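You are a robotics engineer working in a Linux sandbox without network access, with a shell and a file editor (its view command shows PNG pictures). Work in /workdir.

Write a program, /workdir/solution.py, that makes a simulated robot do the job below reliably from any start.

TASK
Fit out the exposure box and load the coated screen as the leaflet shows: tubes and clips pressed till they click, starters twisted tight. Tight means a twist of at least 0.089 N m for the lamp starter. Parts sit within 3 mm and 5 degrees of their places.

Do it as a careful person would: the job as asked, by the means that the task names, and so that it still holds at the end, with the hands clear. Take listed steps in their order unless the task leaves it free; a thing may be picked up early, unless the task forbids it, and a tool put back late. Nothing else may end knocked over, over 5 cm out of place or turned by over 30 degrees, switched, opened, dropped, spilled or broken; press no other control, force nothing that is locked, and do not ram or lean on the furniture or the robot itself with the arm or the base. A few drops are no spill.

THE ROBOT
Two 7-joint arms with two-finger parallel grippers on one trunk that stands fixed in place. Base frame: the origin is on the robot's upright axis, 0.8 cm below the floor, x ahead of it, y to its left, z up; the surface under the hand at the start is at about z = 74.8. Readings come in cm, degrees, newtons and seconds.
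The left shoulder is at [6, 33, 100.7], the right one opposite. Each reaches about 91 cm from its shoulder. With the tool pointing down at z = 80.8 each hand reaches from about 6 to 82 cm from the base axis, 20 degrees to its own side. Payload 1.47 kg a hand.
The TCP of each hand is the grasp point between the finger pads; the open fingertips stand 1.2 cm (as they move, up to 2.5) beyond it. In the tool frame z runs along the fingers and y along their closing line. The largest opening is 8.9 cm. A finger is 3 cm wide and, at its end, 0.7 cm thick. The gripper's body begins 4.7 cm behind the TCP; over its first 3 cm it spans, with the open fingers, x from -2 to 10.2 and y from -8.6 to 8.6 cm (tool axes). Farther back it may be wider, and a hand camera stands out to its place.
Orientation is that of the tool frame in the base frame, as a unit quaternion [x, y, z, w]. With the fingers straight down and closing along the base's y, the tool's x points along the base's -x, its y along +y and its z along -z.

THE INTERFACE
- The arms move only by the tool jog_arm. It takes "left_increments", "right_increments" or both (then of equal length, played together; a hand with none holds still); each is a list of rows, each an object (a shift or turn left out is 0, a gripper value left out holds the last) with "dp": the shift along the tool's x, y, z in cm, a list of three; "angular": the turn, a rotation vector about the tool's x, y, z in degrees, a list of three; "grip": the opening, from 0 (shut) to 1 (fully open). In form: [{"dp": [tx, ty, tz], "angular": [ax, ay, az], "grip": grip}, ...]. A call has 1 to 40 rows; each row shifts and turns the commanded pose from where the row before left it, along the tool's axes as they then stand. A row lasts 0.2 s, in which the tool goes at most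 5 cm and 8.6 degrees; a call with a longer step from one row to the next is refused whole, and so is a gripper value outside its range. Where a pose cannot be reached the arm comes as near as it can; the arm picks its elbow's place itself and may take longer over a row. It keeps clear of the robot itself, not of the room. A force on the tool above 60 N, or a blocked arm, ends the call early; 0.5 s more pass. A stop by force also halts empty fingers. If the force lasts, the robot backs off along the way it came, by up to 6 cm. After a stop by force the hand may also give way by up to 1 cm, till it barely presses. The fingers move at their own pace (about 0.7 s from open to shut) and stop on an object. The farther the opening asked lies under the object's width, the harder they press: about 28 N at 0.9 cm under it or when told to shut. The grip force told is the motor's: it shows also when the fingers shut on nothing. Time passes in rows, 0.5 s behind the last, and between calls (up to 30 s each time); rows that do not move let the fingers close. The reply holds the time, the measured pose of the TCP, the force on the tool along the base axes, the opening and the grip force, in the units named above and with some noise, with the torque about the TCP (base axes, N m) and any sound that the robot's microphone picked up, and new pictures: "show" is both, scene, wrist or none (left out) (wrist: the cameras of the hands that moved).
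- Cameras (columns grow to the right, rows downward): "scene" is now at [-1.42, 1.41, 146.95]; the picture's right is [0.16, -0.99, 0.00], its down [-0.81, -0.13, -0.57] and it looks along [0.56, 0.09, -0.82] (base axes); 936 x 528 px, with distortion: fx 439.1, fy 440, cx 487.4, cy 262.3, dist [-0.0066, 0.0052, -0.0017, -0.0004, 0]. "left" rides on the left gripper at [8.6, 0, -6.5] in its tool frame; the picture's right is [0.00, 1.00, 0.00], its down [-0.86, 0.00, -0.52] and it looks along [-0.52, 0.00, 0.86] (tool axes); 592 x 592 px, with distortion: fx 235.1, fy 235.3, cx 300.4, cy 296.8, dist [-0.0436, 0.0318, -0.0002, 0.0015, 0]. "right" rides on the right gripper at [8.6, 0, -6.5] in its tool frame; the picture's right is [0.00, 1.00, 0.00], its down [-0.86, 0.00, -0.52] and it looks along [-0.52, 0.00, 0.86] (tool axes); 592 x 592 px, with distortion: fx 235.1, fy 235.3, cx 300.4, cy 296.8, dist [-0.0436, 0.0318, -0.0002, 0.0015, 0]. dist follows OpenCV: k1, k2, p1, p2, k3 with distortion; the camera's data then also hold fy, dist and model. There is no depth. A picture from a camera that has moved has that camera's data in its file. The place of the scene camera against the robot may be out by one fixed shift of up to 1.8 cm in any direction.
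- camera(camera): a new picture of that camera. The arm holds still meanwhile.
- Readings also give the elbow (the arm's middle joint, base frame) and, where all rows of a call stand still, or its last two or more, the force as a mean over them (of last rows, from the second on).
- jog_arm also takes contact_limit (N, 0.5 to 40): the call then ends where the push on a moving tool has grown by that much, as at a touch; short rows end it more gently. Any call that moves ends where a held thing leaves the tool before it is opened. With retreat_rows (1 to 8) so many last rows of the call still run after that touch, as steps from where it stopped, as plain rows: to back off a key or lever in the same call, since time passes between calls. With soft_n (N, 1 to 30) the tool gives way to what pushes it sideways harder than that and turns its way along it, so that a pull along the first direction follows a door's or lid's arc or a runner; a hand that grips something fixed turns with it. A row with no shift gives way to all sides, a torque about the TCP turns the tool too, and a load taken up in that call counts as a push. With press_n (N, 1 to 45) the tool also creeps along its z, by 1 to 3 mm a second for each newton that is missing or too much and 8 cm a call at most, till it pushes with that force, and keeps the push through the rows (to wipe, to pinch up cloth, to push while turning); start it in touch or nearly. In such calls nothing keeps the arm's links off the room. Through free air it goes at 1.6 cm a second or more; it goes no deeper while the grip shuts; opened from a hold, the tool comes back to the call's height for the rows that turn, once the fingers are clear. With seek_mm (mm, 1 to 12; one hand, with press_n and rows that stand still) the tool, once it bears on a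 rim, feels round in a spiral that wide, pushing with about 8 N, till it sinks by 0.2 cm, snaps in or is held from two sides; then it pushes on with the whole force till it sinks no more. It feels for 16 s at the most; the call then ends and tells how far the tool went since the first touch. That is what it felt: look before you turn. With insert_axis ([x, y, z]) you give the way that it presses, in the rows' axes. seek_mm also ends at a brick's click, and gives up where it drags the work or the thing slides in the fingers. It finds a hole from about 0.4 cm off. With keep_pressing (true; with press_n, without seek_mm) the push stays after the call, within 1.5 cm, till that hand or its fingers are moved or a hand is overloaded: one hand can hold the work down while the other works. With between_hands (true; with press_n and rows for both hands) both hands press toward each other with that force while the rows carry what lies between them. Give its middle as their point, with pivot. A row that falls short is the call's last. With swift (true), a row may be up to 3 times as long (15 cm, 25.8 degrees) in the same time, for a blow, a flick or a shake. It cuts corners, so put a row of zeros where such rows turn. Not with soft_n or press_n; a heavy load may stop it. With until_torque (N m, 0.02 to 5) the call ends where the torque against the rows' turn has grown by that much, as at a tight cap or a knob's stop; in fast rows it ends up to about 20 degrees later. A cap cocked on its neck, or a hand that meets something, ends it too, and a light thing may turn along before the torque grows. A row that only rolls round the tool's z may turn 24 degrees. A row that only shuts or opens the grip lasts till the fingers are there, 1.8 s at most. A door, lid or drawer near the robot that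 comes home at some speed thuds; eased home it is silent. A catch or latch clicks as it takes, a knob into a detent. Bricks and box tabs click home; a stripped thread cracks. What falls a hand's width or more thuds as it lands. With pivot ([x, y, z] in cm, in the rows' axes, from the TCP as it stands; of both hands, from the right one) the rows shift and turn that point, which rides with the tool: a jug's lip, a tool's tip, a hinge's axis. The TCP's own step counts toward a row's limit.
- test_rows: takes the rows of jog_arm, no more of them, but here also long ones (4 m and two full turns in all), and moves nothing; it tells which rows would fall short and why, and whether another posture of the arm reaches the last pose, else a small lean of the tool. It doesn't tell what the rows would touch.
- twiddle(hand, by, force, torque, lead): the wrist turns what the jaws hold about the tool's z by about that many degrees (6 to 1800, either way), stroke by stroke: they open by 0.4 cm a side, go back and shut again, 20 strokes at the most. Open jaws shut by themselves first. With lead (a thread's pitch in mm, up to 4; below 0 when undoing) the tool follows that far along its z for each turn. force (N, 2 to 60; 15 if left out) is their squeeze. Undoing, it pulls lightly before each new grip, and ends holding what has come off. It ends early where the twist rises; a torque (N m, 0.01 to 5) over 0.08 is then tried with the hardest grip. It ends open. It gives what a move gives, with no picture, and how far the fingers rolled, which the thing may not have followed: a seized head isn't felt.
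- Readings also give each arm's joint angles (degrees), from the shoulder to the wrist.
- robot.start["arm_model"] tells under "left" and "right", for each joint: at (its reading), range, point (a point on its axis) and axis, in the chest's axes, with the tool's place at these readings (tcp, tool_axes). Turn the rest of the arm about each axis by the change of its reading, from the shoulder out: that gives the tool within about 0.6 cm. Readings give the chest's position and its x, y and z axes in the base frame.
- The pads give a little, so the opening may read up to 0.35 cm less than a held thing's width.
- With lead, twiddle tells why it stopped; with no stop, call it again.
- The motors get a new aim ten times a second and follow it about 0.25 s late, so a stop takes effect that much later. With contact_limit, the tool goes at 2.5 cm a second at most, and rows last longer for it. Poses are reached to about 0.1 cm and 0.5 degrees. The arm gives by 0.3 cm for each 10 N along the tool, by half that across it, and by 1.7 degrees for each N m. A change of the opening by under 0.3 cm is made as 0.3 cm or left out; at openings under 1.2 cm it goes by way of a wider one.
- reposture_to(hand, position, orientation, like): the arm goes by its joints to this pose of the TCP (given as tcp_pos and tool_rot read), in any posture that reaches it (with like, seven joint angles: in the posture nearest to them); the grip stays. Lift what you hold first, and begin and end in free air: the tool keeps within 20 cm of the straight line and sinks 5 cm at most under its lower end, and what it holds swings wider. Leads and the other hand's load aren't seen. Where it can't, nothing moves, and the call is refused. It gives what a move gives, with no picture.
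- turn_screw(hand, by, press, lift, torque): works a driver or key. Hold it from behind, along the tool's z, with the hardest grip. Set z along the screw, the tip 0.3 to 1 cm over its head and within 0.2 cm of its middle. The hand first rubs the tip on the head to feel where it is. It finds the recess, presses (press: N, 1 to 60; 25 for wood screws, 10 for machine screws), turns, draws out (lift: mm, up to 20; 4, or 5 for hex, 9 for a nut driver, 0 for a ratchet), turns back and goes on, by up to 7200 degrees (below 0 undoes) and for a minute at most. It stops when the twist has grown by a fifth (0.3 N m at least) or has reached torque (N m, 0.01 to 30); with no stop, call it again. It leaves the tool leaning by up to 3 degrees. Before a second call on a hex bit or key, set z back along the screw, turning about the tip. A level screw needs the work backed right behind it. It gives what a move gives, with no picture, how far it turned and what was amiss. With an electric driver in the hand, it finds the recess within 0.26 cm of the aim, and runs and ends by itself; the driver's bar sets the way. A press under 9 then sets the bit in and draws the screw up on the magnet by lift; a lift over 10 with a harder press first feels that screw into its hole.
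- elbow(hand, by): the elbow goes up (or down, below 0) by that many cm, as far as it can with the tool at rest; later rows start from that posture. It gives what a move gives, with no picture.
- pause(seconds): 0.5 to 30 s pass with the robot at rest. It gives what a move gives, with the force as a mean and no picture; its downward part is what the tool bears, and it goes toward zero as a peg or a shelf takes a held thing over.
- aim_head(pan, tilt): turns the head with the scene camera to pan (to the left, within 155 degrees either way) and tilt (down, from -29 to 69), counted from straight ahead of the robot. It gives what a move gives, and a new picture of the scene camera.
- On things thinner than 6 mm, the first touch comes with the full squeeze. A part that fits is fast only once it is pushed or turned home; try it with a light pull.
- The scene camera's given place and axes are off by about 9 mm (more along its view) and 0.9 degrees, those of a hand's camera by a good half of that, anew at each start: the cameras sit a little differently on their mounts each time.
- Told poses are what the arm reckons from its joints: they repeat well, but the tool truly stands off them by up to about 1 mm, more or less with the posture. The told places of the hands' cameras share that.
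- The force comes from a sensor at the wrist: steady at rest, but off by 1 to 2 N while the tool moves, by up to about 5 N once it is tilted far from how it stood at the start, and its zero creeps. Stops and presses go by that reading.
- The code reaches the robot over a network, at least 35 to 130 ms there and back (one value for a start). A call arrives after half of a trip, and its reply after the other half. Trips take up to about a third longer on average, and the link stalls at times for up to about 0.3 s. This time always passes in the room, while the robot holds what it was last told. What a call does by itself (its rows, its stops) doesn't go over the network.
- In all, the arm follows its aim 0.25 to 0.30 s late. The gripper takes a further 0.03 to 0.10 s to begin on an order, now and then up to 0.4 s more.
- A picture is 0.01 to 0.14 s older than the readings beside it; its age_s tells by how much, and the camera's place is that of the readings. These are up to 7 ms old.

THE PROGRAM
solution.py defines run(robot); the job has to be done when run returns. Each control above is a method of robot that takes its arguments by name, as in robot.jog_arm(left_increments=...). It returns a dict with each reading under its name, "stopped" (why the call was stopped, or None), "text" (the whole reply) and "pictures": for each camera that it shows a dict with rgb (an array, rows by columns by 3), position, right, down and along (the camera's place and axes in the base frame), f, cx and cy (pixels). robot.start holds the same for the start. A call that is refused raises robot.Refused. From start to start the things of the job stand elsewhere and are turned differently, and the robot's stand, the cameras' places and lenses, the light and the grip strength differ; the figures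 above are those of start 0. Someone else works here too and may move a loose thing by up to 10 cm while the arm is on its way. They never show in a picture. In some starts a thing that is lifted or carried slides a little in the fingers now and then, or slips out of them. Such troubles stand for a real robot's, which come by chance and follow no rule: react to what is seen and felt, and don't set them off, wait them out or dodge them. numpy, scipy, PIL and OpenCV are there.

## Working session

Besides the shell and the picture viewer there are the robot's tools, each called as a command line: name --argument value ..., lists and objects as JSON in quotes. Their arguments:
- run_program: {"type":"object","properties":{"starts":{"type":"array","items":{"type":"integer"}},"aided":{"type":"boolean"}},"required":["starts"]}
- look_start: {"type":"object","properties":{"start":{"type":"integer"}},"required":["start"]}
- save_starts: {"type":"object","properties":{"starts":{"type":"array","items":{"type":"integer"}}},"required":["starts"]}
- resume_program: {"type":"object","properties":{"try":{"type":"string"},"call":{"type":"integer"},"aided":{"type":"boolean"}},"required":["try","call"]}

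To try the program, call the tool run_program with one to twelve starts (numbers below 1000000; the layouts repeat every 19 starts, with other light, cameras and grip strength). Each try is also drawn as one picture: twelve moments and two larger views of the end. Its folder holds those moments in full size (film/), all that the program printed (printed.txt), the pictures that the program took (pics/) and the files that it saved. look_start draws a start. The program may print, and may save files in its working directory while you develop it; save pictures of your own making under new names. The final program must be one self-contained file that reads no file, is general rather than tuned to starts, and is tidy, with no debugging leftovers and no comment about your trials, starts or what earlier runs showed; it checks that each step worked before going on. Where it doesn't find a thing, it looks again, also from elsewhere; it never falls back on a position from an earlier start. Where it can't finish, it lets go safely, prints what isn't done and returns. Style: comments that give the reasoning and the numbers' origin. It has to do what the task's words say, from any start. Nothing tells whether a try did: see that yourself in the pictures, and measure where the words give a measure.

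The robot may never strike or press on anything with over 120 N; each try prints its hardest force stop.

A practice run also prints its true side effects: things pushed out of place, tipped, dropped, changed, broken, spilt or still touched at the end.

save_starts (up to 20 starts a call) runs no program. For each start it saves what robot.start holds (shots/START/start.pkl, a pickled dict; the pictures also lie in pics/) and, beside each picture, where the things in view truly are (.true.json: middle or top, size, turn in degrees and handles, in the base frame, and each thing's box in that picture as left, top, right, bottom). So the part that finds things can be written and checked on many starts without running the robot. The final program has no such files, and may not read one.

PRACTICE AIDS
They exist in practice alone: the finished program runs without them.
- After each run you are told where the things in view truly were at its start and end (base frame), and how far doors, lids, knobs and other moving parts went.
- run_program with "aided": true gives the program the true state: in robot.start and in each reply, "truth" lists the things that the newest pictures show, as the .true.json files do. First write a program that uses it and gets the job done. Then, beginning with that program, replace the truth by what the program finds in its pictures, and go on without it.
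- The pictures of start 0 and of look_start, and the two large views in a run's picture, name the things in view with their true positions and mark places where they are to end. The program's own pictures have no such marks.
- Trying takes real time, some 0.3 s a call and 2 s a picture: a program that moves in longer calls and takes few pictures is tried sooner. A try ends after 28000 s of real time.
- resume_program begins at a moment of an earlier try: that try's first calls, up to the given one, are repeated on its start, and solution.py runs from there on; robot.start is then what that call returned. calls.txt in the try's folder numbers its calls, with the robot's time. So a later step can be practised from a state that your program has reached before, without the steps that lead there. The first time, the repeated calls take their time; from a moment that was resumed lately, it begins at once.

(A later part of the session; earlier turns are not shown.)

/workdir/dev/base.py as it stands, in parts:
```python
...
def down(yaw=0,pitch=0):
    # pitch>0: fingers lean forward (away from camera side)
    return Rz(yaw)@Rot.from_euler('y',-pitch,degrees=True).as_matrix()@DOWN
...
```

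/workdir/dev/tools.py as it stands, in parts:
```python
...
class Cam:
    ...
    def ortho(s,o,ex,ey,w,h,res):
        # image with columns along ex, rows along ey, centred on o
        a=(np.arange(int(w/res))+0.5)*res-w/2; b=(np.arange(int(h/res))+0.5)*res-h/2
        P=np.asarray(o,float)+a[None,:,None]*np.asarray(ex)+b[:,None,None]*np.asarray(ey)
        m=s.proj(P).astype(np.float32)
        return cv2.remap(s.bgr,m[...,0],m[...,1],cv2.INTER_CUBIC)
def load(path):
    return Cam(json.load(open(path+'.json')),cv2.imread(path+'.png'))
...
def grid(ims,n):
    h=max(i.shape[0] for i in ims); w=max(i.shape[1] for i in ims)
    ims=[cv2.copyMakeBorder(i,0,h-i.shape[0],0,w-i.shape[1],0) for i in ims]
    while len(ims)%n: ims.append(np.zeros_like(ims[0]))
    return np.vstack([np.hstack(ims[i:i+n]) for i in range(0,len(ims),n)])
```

View /workdir/tmp/a.png

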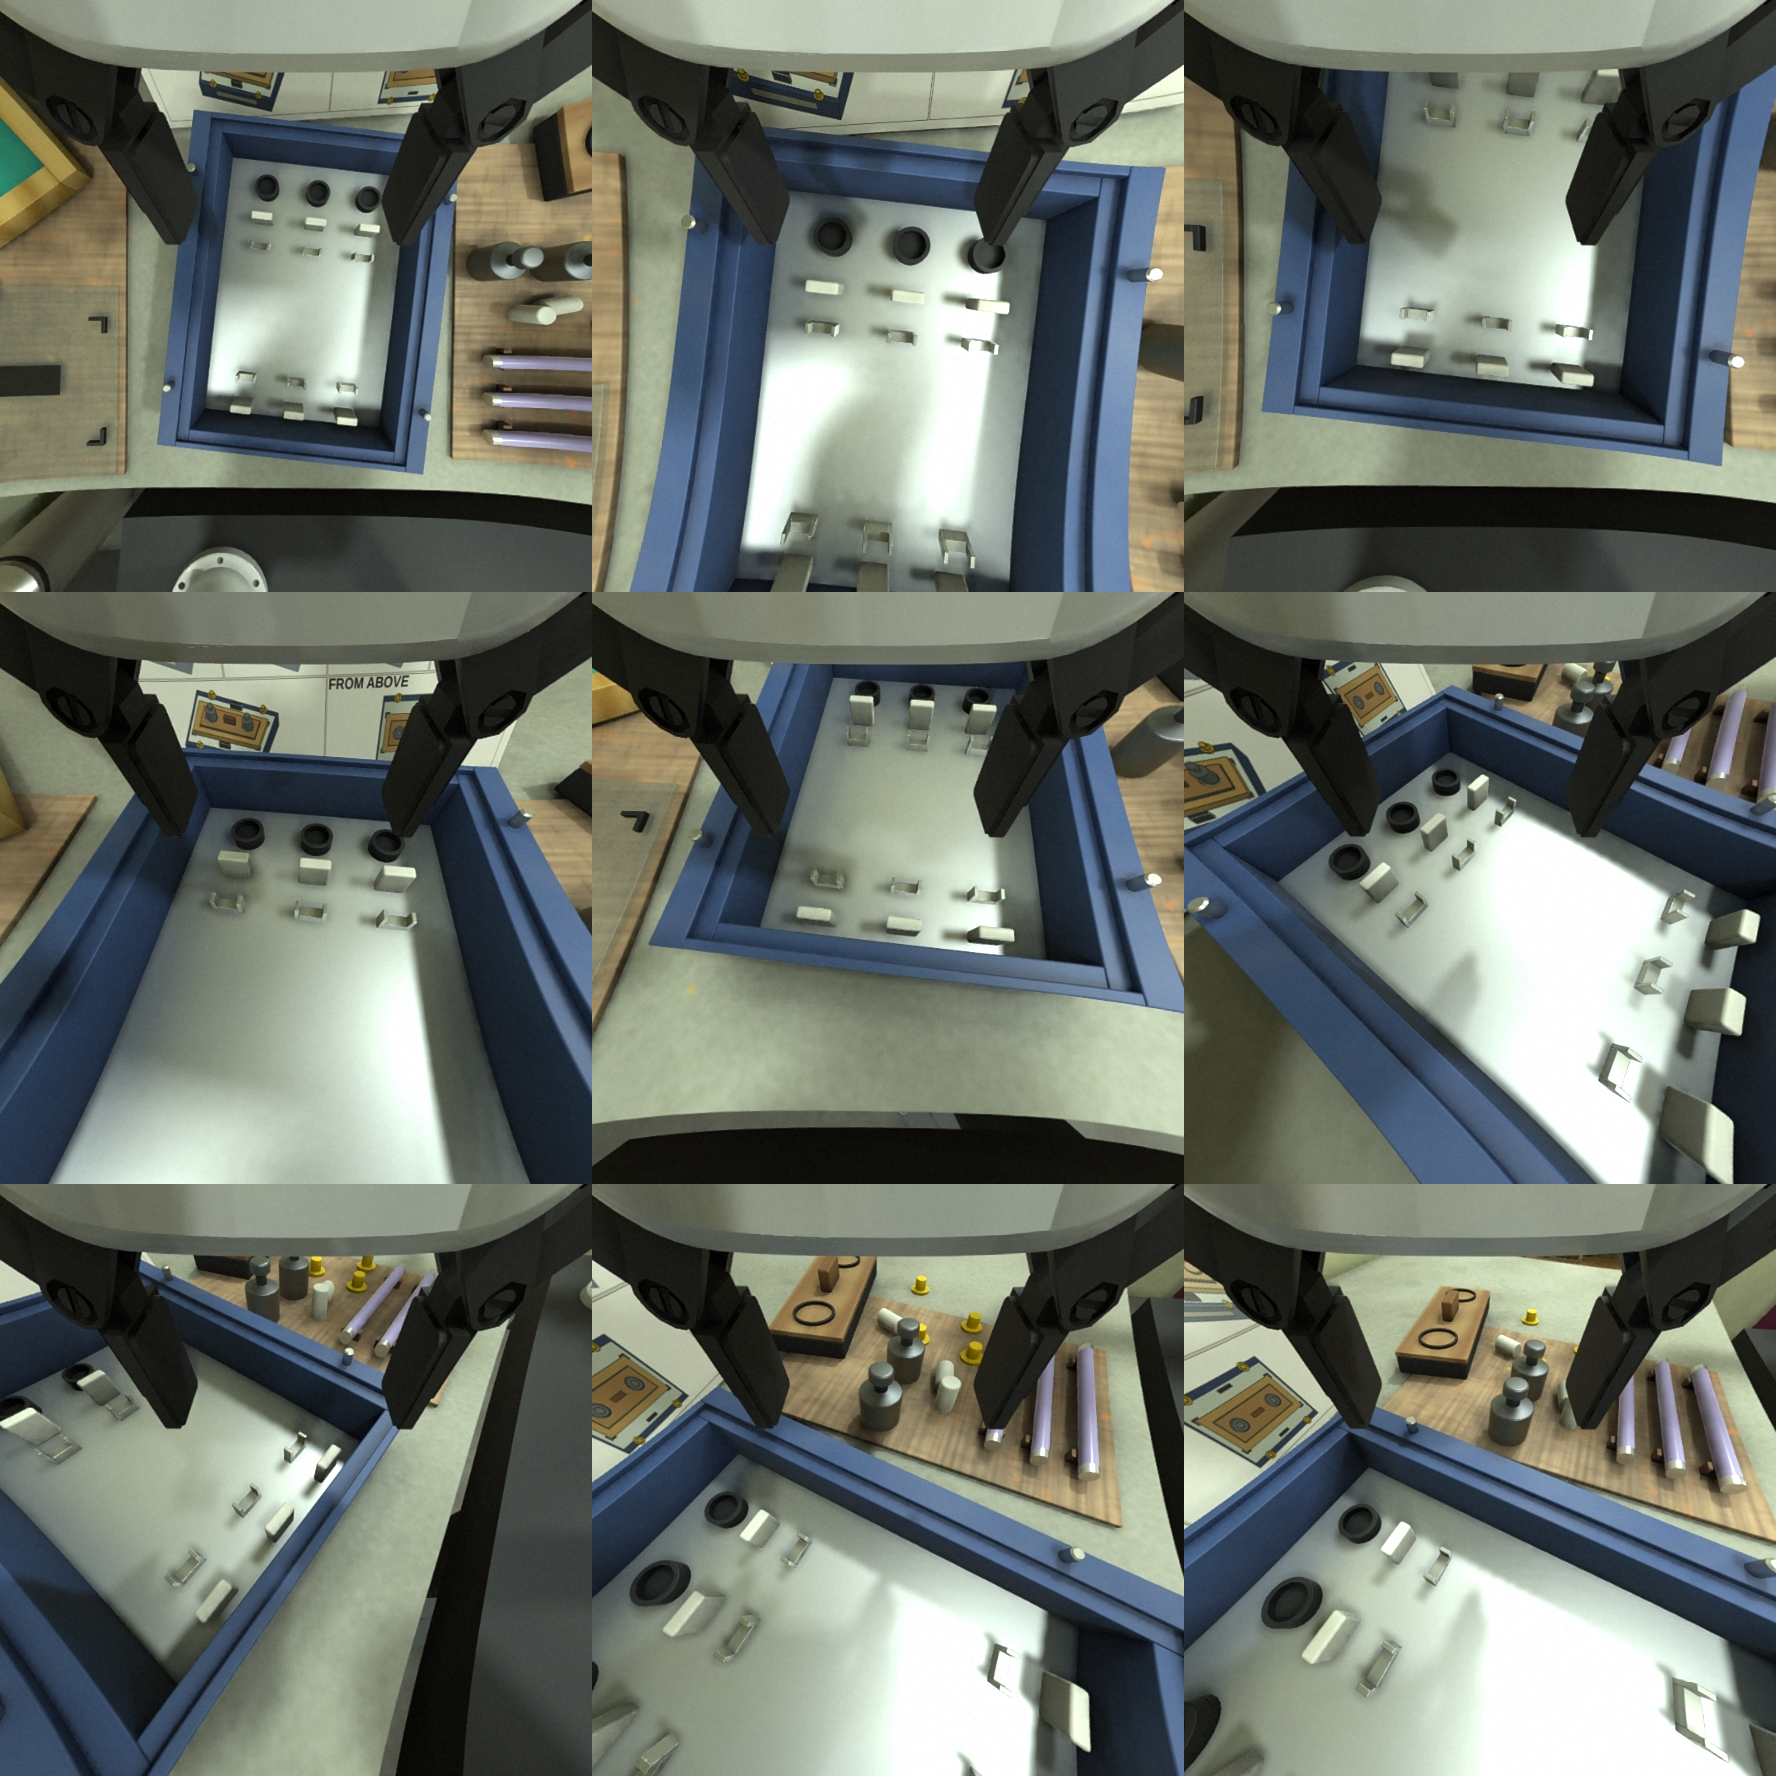

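View /workdir/tmp/b.png

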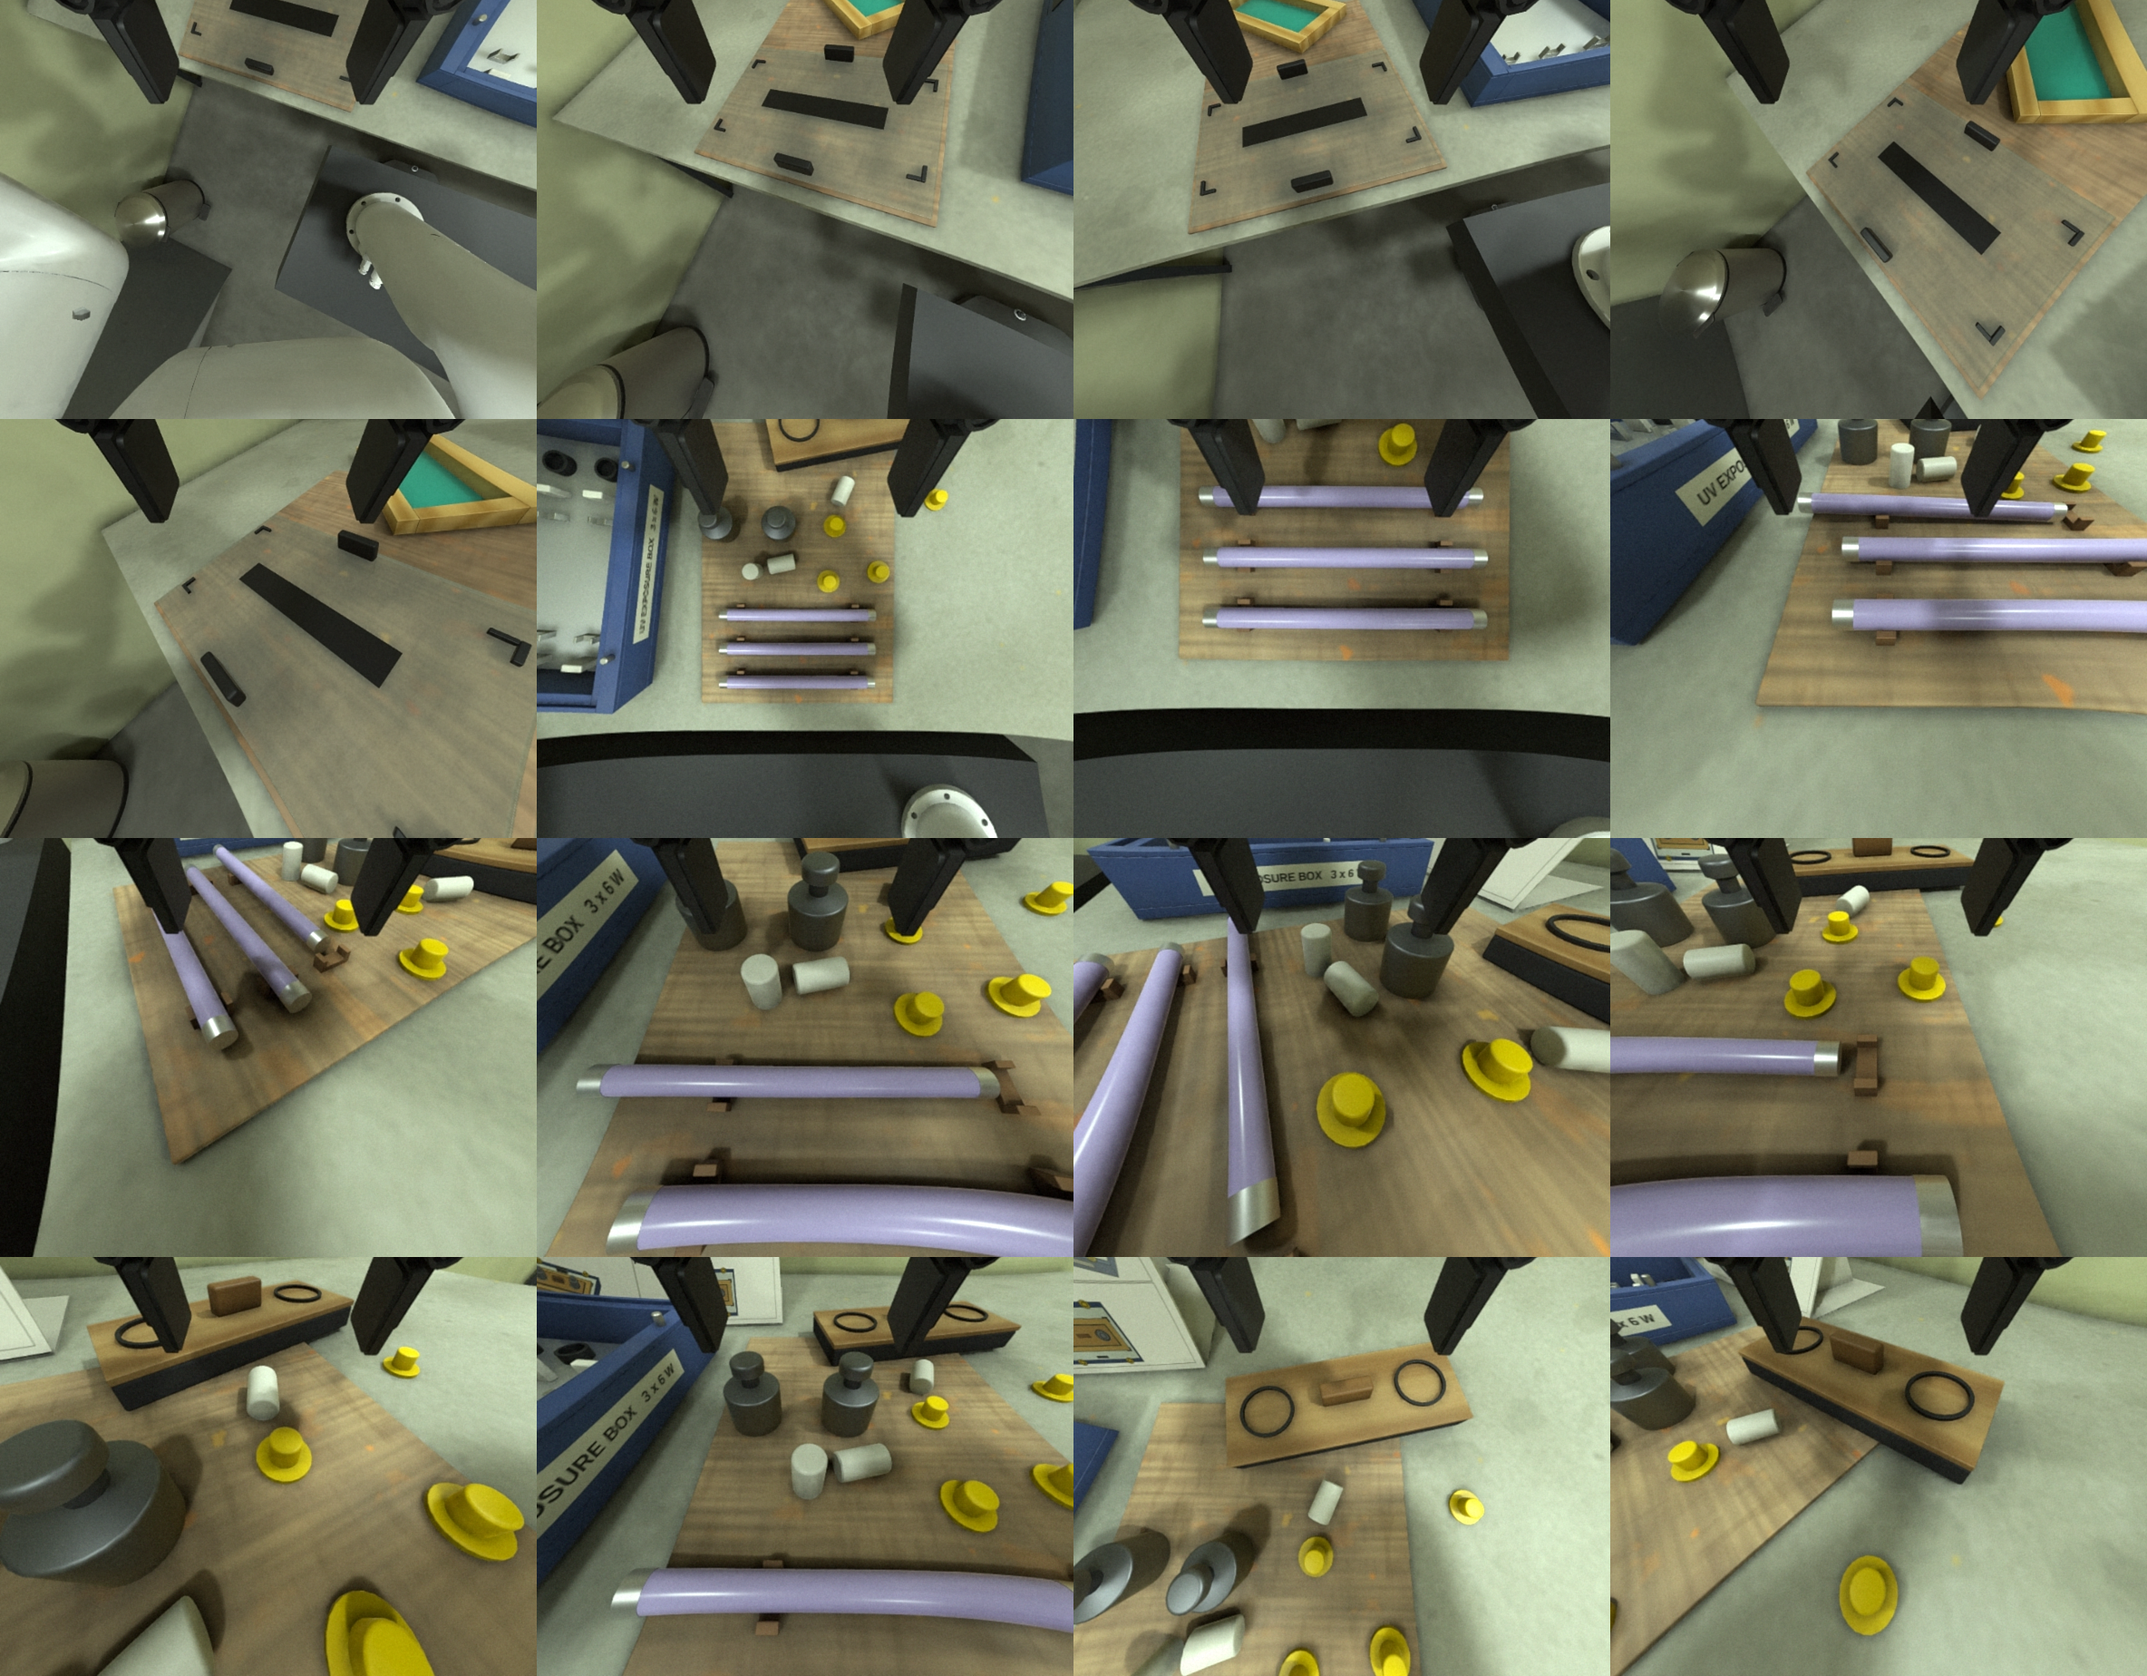

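```bash
cd /workdir; sed -n 12,36p runs/003_start0/printed.txt | cut -c1-170; python3 -c "
import pickle
for s in range(19):
    d=pickle.load(open(f'shots/{s}/start.pkl','rb'))
    p=d['pictures']
    print(s,d['left_joint angles'],d['right_joint angles'],d['chest position'],p['scene']['f'],p['left']['f'],p['right']['f'],p['left']['rgb'].shape,p['scene']['rgb'].shape,p['scene']['position'])
"
```

```text
left go [73.18  9.92 89.57] -> [73.04 12.06 89.55] ang err 0.11 None [15.6, 33.2, 4.0, 92.9, -25.9, 29.2, -138.5]
left go [ 45.  20. 105.] -> [ 44.85  22.06 104.95] ang err 0.49 None [4.5, -15.3, 9.9, 119.0, 2.5, 75.6, -166.4]
left go [50.48 22.   95.98] -> [50.33 24.06 95.86] ang err 0.16 None [2.6, 23.6, 7.6, 86.9, 2.6, 100.4, -169.8]
left go [58.99 21.   85.98] -> [58.81 23.05 85.92] ang err 0.25 None [5.3, 47.4, 5.2, 64.9, 1.5, 98.5, -170.2]
left go [41.99 23.   85.98] -> [41.82 24.97 85.98] ang err 0.25 None [2.3, 13.6, 7.6, 118.2, 3.7, 79.0, -171.6]
left go [52.96 21.   86.77] -> [52.76 23.02 86.73] ang err 0.24 None [4.1, 9.7, 8.2, 122.4, -1.7, 49.2, -166.7]
left go [36.67 23.   86.8 ] -> [36.42 25.03 86.79] ang err 0.31 None [4.6, -13.3, 8.5, 146.8, 5.0, 57.3, -170.3]
left go [53.82 22.02 86.77] -> [49.16 24.17 86.56] ang err 20.45 None [124.3, -100.8, -67.7, 121.0, -86.2, 118.0, -175.4]
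left go [37.82 24.02 86.77] -> [33.45 20.65 87.27] ang err 20.53 None [116.3, -100.6, -65.4, 146.8, -72.1, 115.0, -154.8]
left go [46.    8.54 89.17] -> [46.7   8.87 88.84] ang err 20.67 None [145.7, -90.8, -70.2, 112.3, -80.4, 111.5, -169.6]
left go [55.    8.7  88.34] -> [50.39 10.32 88.43] ang err 22.92 None [143.2, -99.4, -66.4, 112.3, -88.5, 112.0, -175.4]
left go [ 40.  40. 105.] -> [ 27.19  31.27 110.87] ang err 22.95 None [103.8, -72.6, -32.4, 123.2, -33.5, 131.0, -85.6]
left go [39.28 63.   93.98] -> [ 17.79  54.02 104.28] ang err 22.96 None [63.4, -80.5, -50.2, 120.6, -37.4, 148.4, -126.3]
left go [45.96 63.   85.04] -> [23.18 57.82 95.28] ang err 23.06 None [56.2, -103.8, -46.5, 142.2, -69.8, 135.9, -142.5]
left go [45.28 64.24 84.91] -> [22.62 58.22 95.52] ang err 48.98 None [62.8, -115.8, -38.5, 142.1, -72.1, 144.7, -175.3]
left go [57.7  62.   90.35] -> [ 33.63  64.97 100.17] ang err 48.92 None [74.7, -82.0, -57.2, 107.6, -72.9, 133.0, -124.1]
left go [53.59 58.   83.05] -> [32.39 60.42 92.15] ang err 49.19 None [59.9, -97.4, -59.0, 143.0, -88.7, 121.7, -118.3]
left go [ 30.  50. 110.] -> [ 26.8   33.73 116.75] ang err 48.92 None [79.8, -53.7, -30.8, 111.6, -25.0, 128.6, -83.7]
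right go [ 35. -45. 110.] -> [ 34.95 -45.06 109.94] ang err 0.11 None [66.8, -65.2, -42.9, 119.4, -41.9, 111.9, -153.1]
right go [ 48.98 -12.    95.98] -> [ 48.93 -11.99  95.92] ang err 0.23 None [154.2, -49.9, -106.9, 80.8, -24.6, 104.9, -131.9]
right go [ 48.98 -12.    95.98] -> [ 48.93 -12.    95.95] ang err 0.33 None [153.9, -49.8, -106.7, 81.1, -24.7, 104.6, -131.9]
right go [ 36.99 -11.    82.98] -> [ 36.92 -11.04  82.97] ang err 0.33 None [139.9, -48.7, -103.7, 119.8, -27.5, 76.8, -124.9]
right go [ 36.99 -11.    92.  ] -> [ 36.89 -10.97  92.06] ang err 0.37 None [134.0, -43.3, -92.5, 114.8, -20.2, 87.4, -125.0]
right go [33.5  -3.   81.61] -> [33.45 -3.   81.59] ang err 0.27 None [142.3, -20.1, -94.4, 143.5, -46.2, 37.9, -95.3]
right go [33.5 -3.  92. ] -> [33.45 -2.97 92.08] ang err 0.30 None [119.4, -29.7, -63.6, 137.6, -40.8, 58.4, -99.2]
0 [43.8, -13.6, -5.5, 108.3, -1.3, 85.2, -141.4] [89.2, -40.7, -48.3, 116.0, -29.4, 93.3, -133.3] [-0.0, 0.01, 100.69] 439.1 235.1 235.1 (592, 592, 3) (528, 936, 3) [ -1.42   1.41 146.95]
1 [47.5, -10.0, -18.6, 113.0, -3.2, 76.5, -150.0] [103.1, -26.4, -80.2, 112.0, -27.2, 74.6, -148.2] [0.01, 0.02, 100.71] 404.1 235.1 235.1 (592, 592, 3) (528, 936, 3) [ -1.59   1.87 146.87]
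2 [44.4, -22.4, -9.6, 115.5, -3.7, 86.6, -144.3] [66.4, -18.3, -38.2, 124.3, -11.9, 70.6, -146.3] [0.01, -0.02, 100.72] 389.4 235.1 235.1 (592, 592, 3) (528, 936, 3) [ -0.77   1.71 147.73]
3 [51.0, -17.2, -12.9, 116.9, -3.9, 80.0, -140.7] [72.2, -36.0, -52.8, 123.7, -28.3, 81.2, -149.9] [0.0, 0.01, 100.71] 341.2 235.1 235.1 (592, 592, 3) (528, 936, 3) [ -0.66  -0.51 147.7 ]
4 [32.1, 9.3, 8.7, 93.5, -1.5, 77.3, -138.9] [-61.0, -32.4, 26.7, 120.3, 13.9, 89.3, 141.8] [-0.01, -0.01, 100.71] 343.8 235.1 235.1 (592, 592, 3) (528, 936, 3) [ -0.5   -0.67 147.9 ]
5 [38.2, -7.0, 3.6, 110.2, 0.5, 76.7, -138.5] [-54.5, -33.8, 38.1, 130.4, 20.6, 77.9, 154.2] [0.02, -0.0, 100.69] 446.5 235.1 235.1 (592, 592, 3) (528, 936, 3) [ -0.89  -0.32 147.42]
6 [51.7, -16.1, -25.4, 123.8, -7.2, 70.9, -150.5] [93.8, -31.2, -73.9, 114.4, -30.8, 77.2, -149.9] [0.0, 0.0, 100.7] 339.8 235.1 235.1 (592, 592, 3) (528, 936, 3) [ -1.6    3.69 147.46]
7 [29.8, -4.5, 0.4, 116.2, 0.0, 68.3, -149.9] [70.7, -38.6, -51.3, 124.0, -29.4, 83.5, -149.8] [0.01, 0.01, 100.71] 352.0 235.1 235.1 (592, 592, 3) (528, 936, 3) [ -1.15   1.78 147.31]
8 [23.1, -4.8, 2.0, 109.2, 0.2, 75.7, -154.9] [84.1, -38.8, -67.6, 114.2, -35.6, 84.1, -153.8] [-0.02, -0.01, 100.7] 419.3 235.1 235.1 (592, 592, 3) (528, 936, 3) [ -0.8    0.22 147.51]
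9 [70.8, -30.6, -42.4, 127.2, -20.6, 77.2, -142.6] [65.5, -25.5, -38.6, 127.4, -16.3, 73.7, -145.6] [-0.01, -0.01, 100.7] 451.8 235.1 235.1 (592, 592, 3) (528, 936, 3) [ -0.96   1.8  147.53]
10 [38.4, -9.9, -10.5, 115.4, -1.9, 74.3, -151.4] [65.5, -24.2, -37.2, 122.1, -14.7, 77.9, -145.8] [-0.0, 0.02, 100.71] 427.5 235.1 235.1 (592, 592, 3) (528, 936, 3) [ -0.81   1.17 147.59]
11 [72.1, -27.3, -45.6, 120.1, -19.4, 80.3, -146.7] [95.3, -34.2, -65.2, 121.7, -31.6, 76.6, -137.2] [0.0, -0.01, 100.69] 421.6 235.1 235.1 (592, 592, 3) (528, 936, 3) [ -2.19   3.99 147.01]
12 [43.8, 2.2, 3.9, 98.0, -0.1, 79.8, -132.2] [-71.0, -24.5, 36.3, 120.1, 14.4, 80.4, 140.4] [0.0, -0.0, 100.71] 424.1 235.1 235.1 (592, 592, 3) (528, 936, 3) [ -1.19   0.84 147.13]
13 [26.8, 1.8, 7.9, 108.3, -0.2, 70.0, -145.2] [-73.1, -23.5, 44.1, 120.8, 16.6, 77.1, 144.7] [-0.01, -0.0, 100.7] 356.2 235.1 235.1 (592, 592, 3) (528, 936, 3) [ -0.83  -1.24 147.56]
14 [68.8, -36.6, -40.7, 127.8, -23.0, 82.2, -142.4] [53.6, -19.5, -15.8, 118.7, -5.3, 80.2, -140.4] [-0.01, 0.0, 100.7] 377.3 235.1 235.1 (592, 592, 3) (528, 936, 3) [ -0.7    1.93 147.88]
15 [24.8, 4.8, 12.8, 96.6, -1.1, 78.8, -142.2] [-69.3, -18.7, 46.2, 122.6, 14.1, 71.1, 150.7] [0.0, -0.0, 100.71] 424.7 235.1 235.1 (592, 592, 3) (528, 936, 3) [ -0.72   0.32 147.62]
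16 [72.8, -23.6, -41.8, 118.6, -15.7, 79.8, -143.7] [66.5, -16.9, -37.7, 122.6, -10.8, 71.1, -146.6] [-0.03, -0.01, 100.72] 440.1 235.1 235.1 (592, 592, 3) (528, 936, 3) [ -1.55   2.63 147.11]
17 [38.5, -11.9, -12.4, 122.8, -2.7, 68.8, -152.6] [123.6, -46.2, -87.6, 96.5, -46.4, 87.2, -140.0] [0.02, 0.0, 100.7] 341.7 235.1 235.1 (592, 592, 3) (528, 936, 3) [ -1.75   3.66 147.29]
18 [43.4, -20.0, -7.9, 119.0, -2.7, 80.9, -143.6] [90.3, -43.0, -49.1, 117.7, -31.0, 93.2, -131.7] [0.01, 0.0, 100.7] 338.7 235.1 235.1 (592, 592, 3) (528, 936, 3) [ -1.55   2.29 147.  ]
```

```bash
cd /workdir
python3 -c "
import sys,glob; sys.path.insert(0,'dev')
from tools import *
def crop(f,x,y,w,h,k): return cv2.resize(cv2.imread('runs/003_start0/pics/'+f+'.png')[::-1,::-1][y:y+h,x:x+w],None,fx=k,fy=k,interpolation=cv2.INTER_CUBIC)
ims=[crop('039_left',190,210,150,130,4),crop('044_left',130,320,150,130,4),crop('046_left',50,320,150,130,4),crop('085_right',230,200,150,130,4),crop('092_right',215,230,150,130,4),crop('088_right',60,200,150,130,4)]
cv2.imwrite('tmp/a.png',grid(ims,3))
"
```

```text
(no output)
```

View /workdir/tmp/a.png

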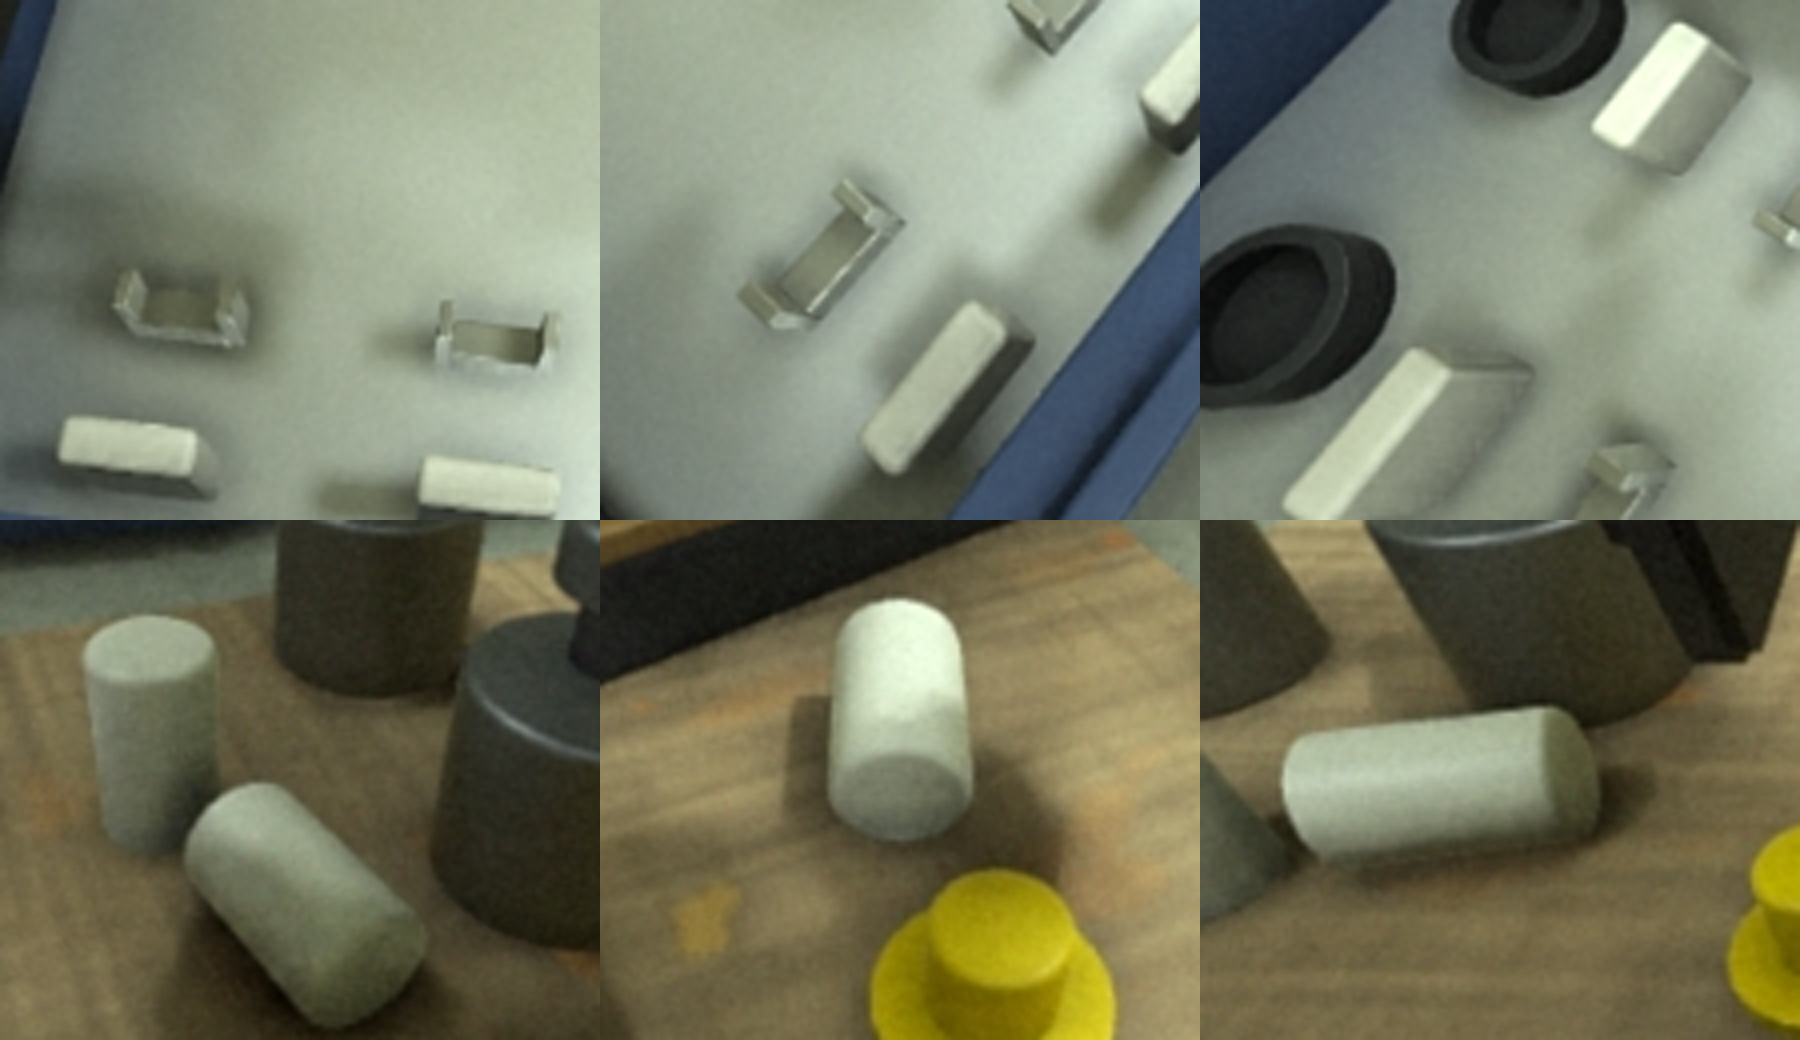

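```bash
cd /workdir; python3 -c "
import sys,glob; sys.path.insert(0,'dev')
from tools import *
ims=[]
for s in range(19):
    c=load(f'shots/{s}/pics/000_right'); t=json.load(open(f'shots/{s}/pics/000_scene.true.json'))['things']
    P=np.mean([x['centre'] for x in t if x['name']=='lamp tube'],0)+[16,0,0]; 
    im=c.ortho(P,[0,-1,0],[-1,0,0],56,52,0.14); cv2.putText(im,str(s),(5,25),0,0.9,(0,0,255),2); ims.append(im)
cv2.imwrite('tmp/a.png',grid(ims,5))
"
```

```text
(no output)
```

View /workdir/tmp/a.png

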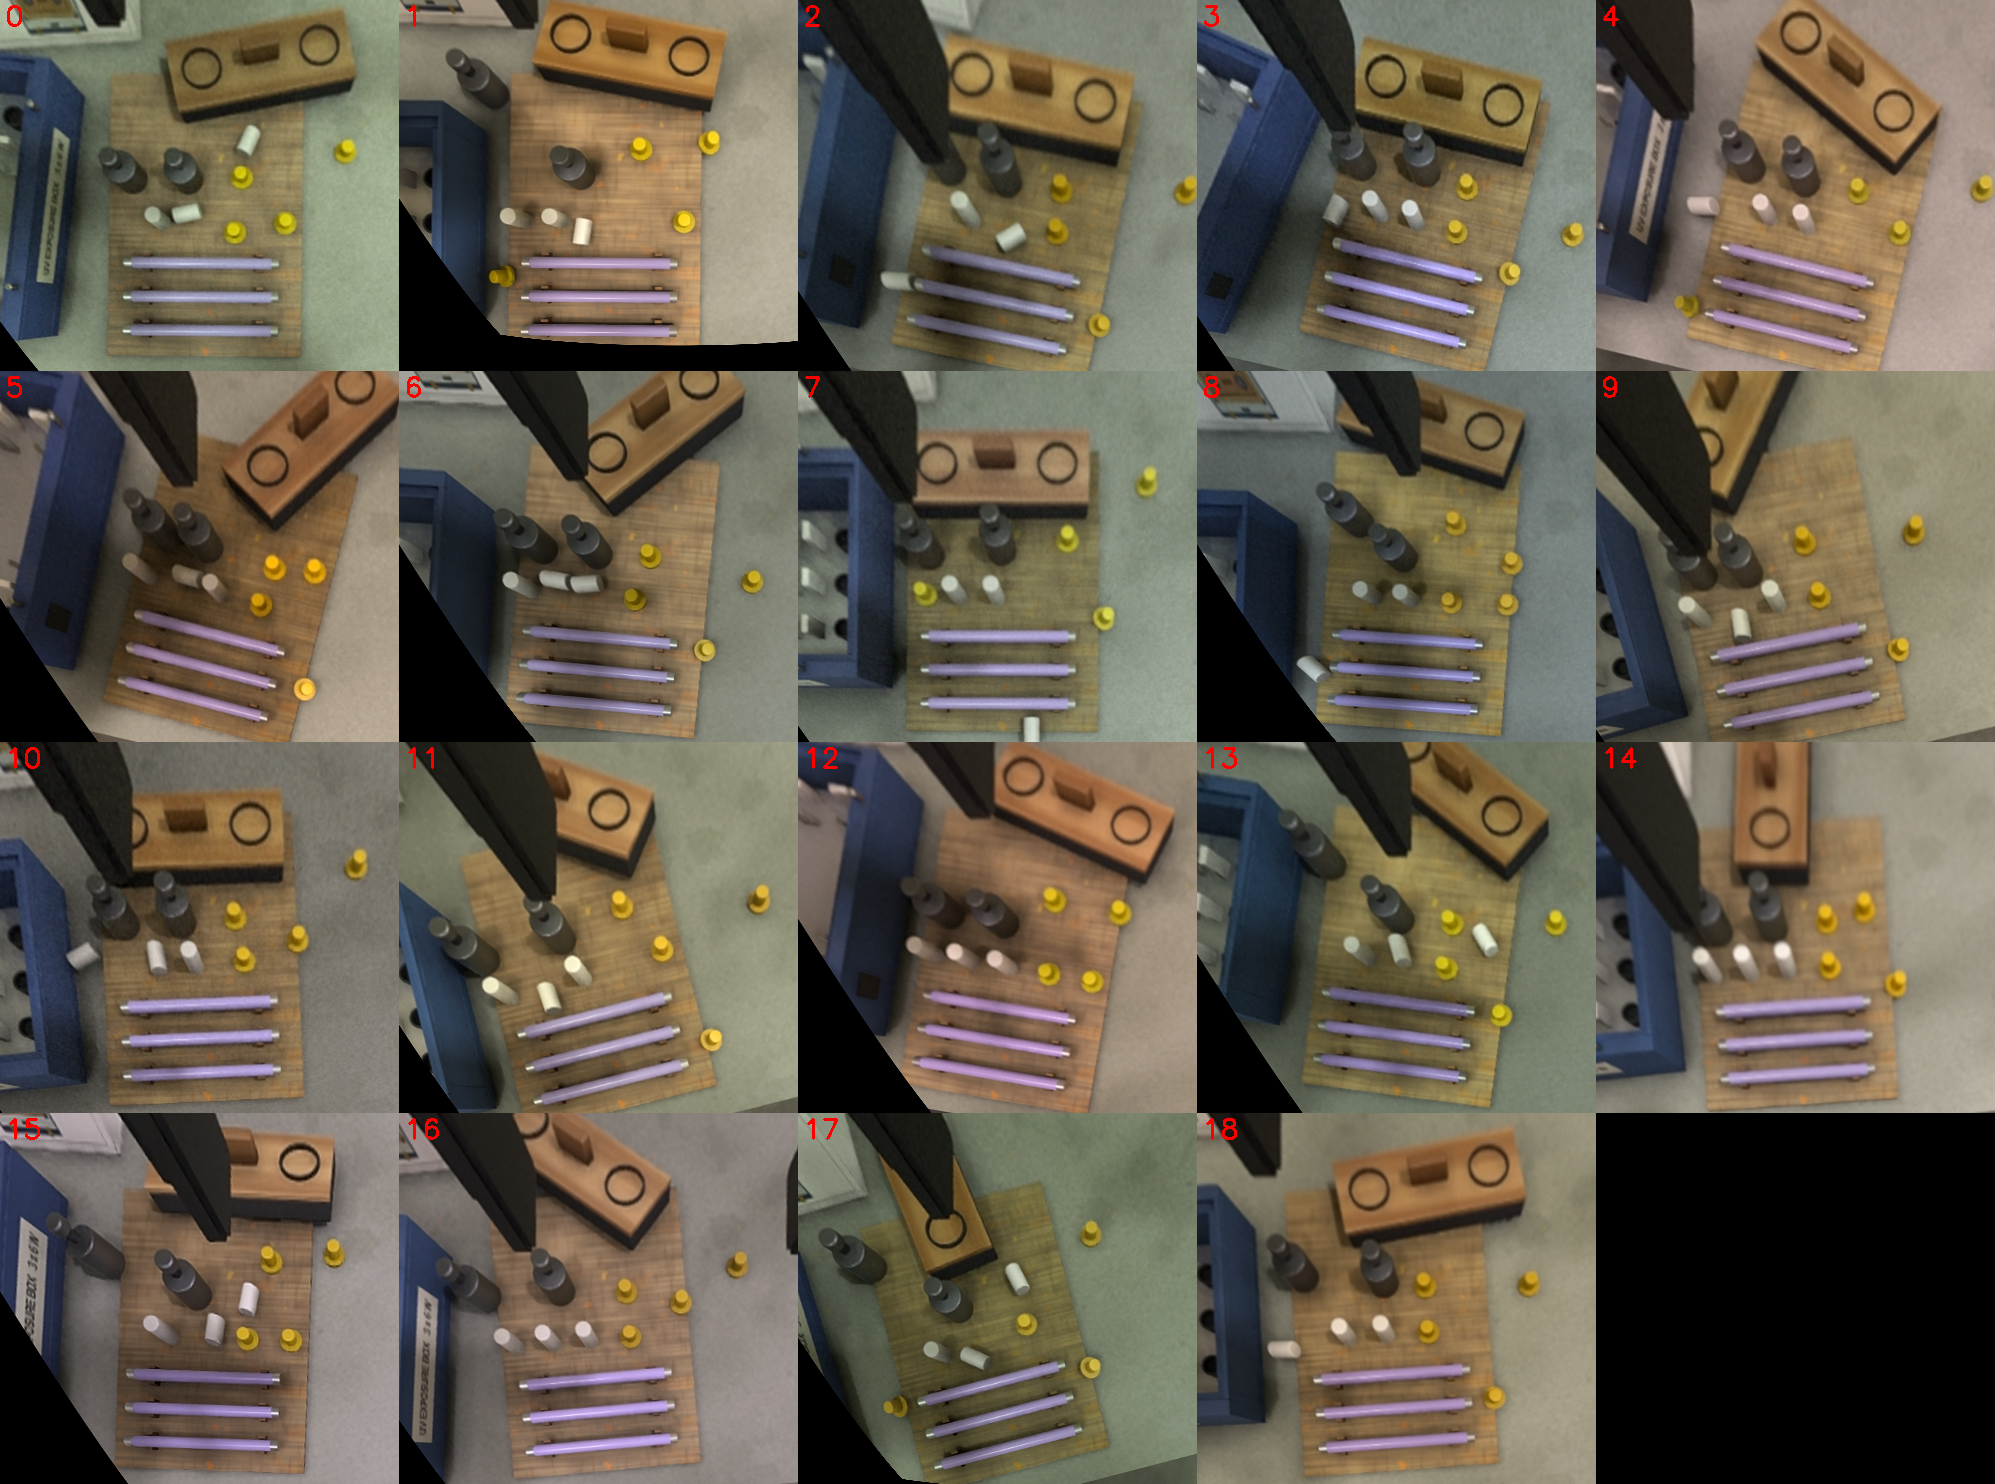

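```bash
cd /workdir; cat > /tmp/m.py <<'EOF'
import sys,glob; sys.path.insert(0,'dev')
from tools import *
from scipy.optimize import least_squares
from scipy.spatial.transform import Rotation as Rot
cams=[load(f'runs/003_start0/pics/{i:03d}_left') for i in (30,32,35,37,39,42,44,46,49)]
# ortho views at several heights in the box frame
yaw=np.radians(-6); ex=np.array([np.cos(yaw),np.sin(yaw),0]); ey=np.array([-ex[1],ex[0],0])
ims=[]
for c,z in ((cams[0],81.3),(cams[0],75.6)):
    im=c.ortho([46.5,22,z],ex,-ey,40,32,0.04)
    for k in range(-20,21,2):
        cv2.line(im,(int(500+k*25),0),(int(500+k*25),12),(0,0,255)); cv2.putText(im,str(k),(int(500+k*25),24),0,0.4,(0,0,255))
        cv2.line(im,(0,int(400-k*25)),(12,int(400-k*25)),(0,0,255)); cv2.putText(im,str(k),(14,int(400-k*25)),0,0.4,(0,0,255))
    ims.append(im)
cv2.imwrite('tmp/a.png',grid(ims,2))
EOF
python3 /tmp/m.py
```

```text
(no output)
```

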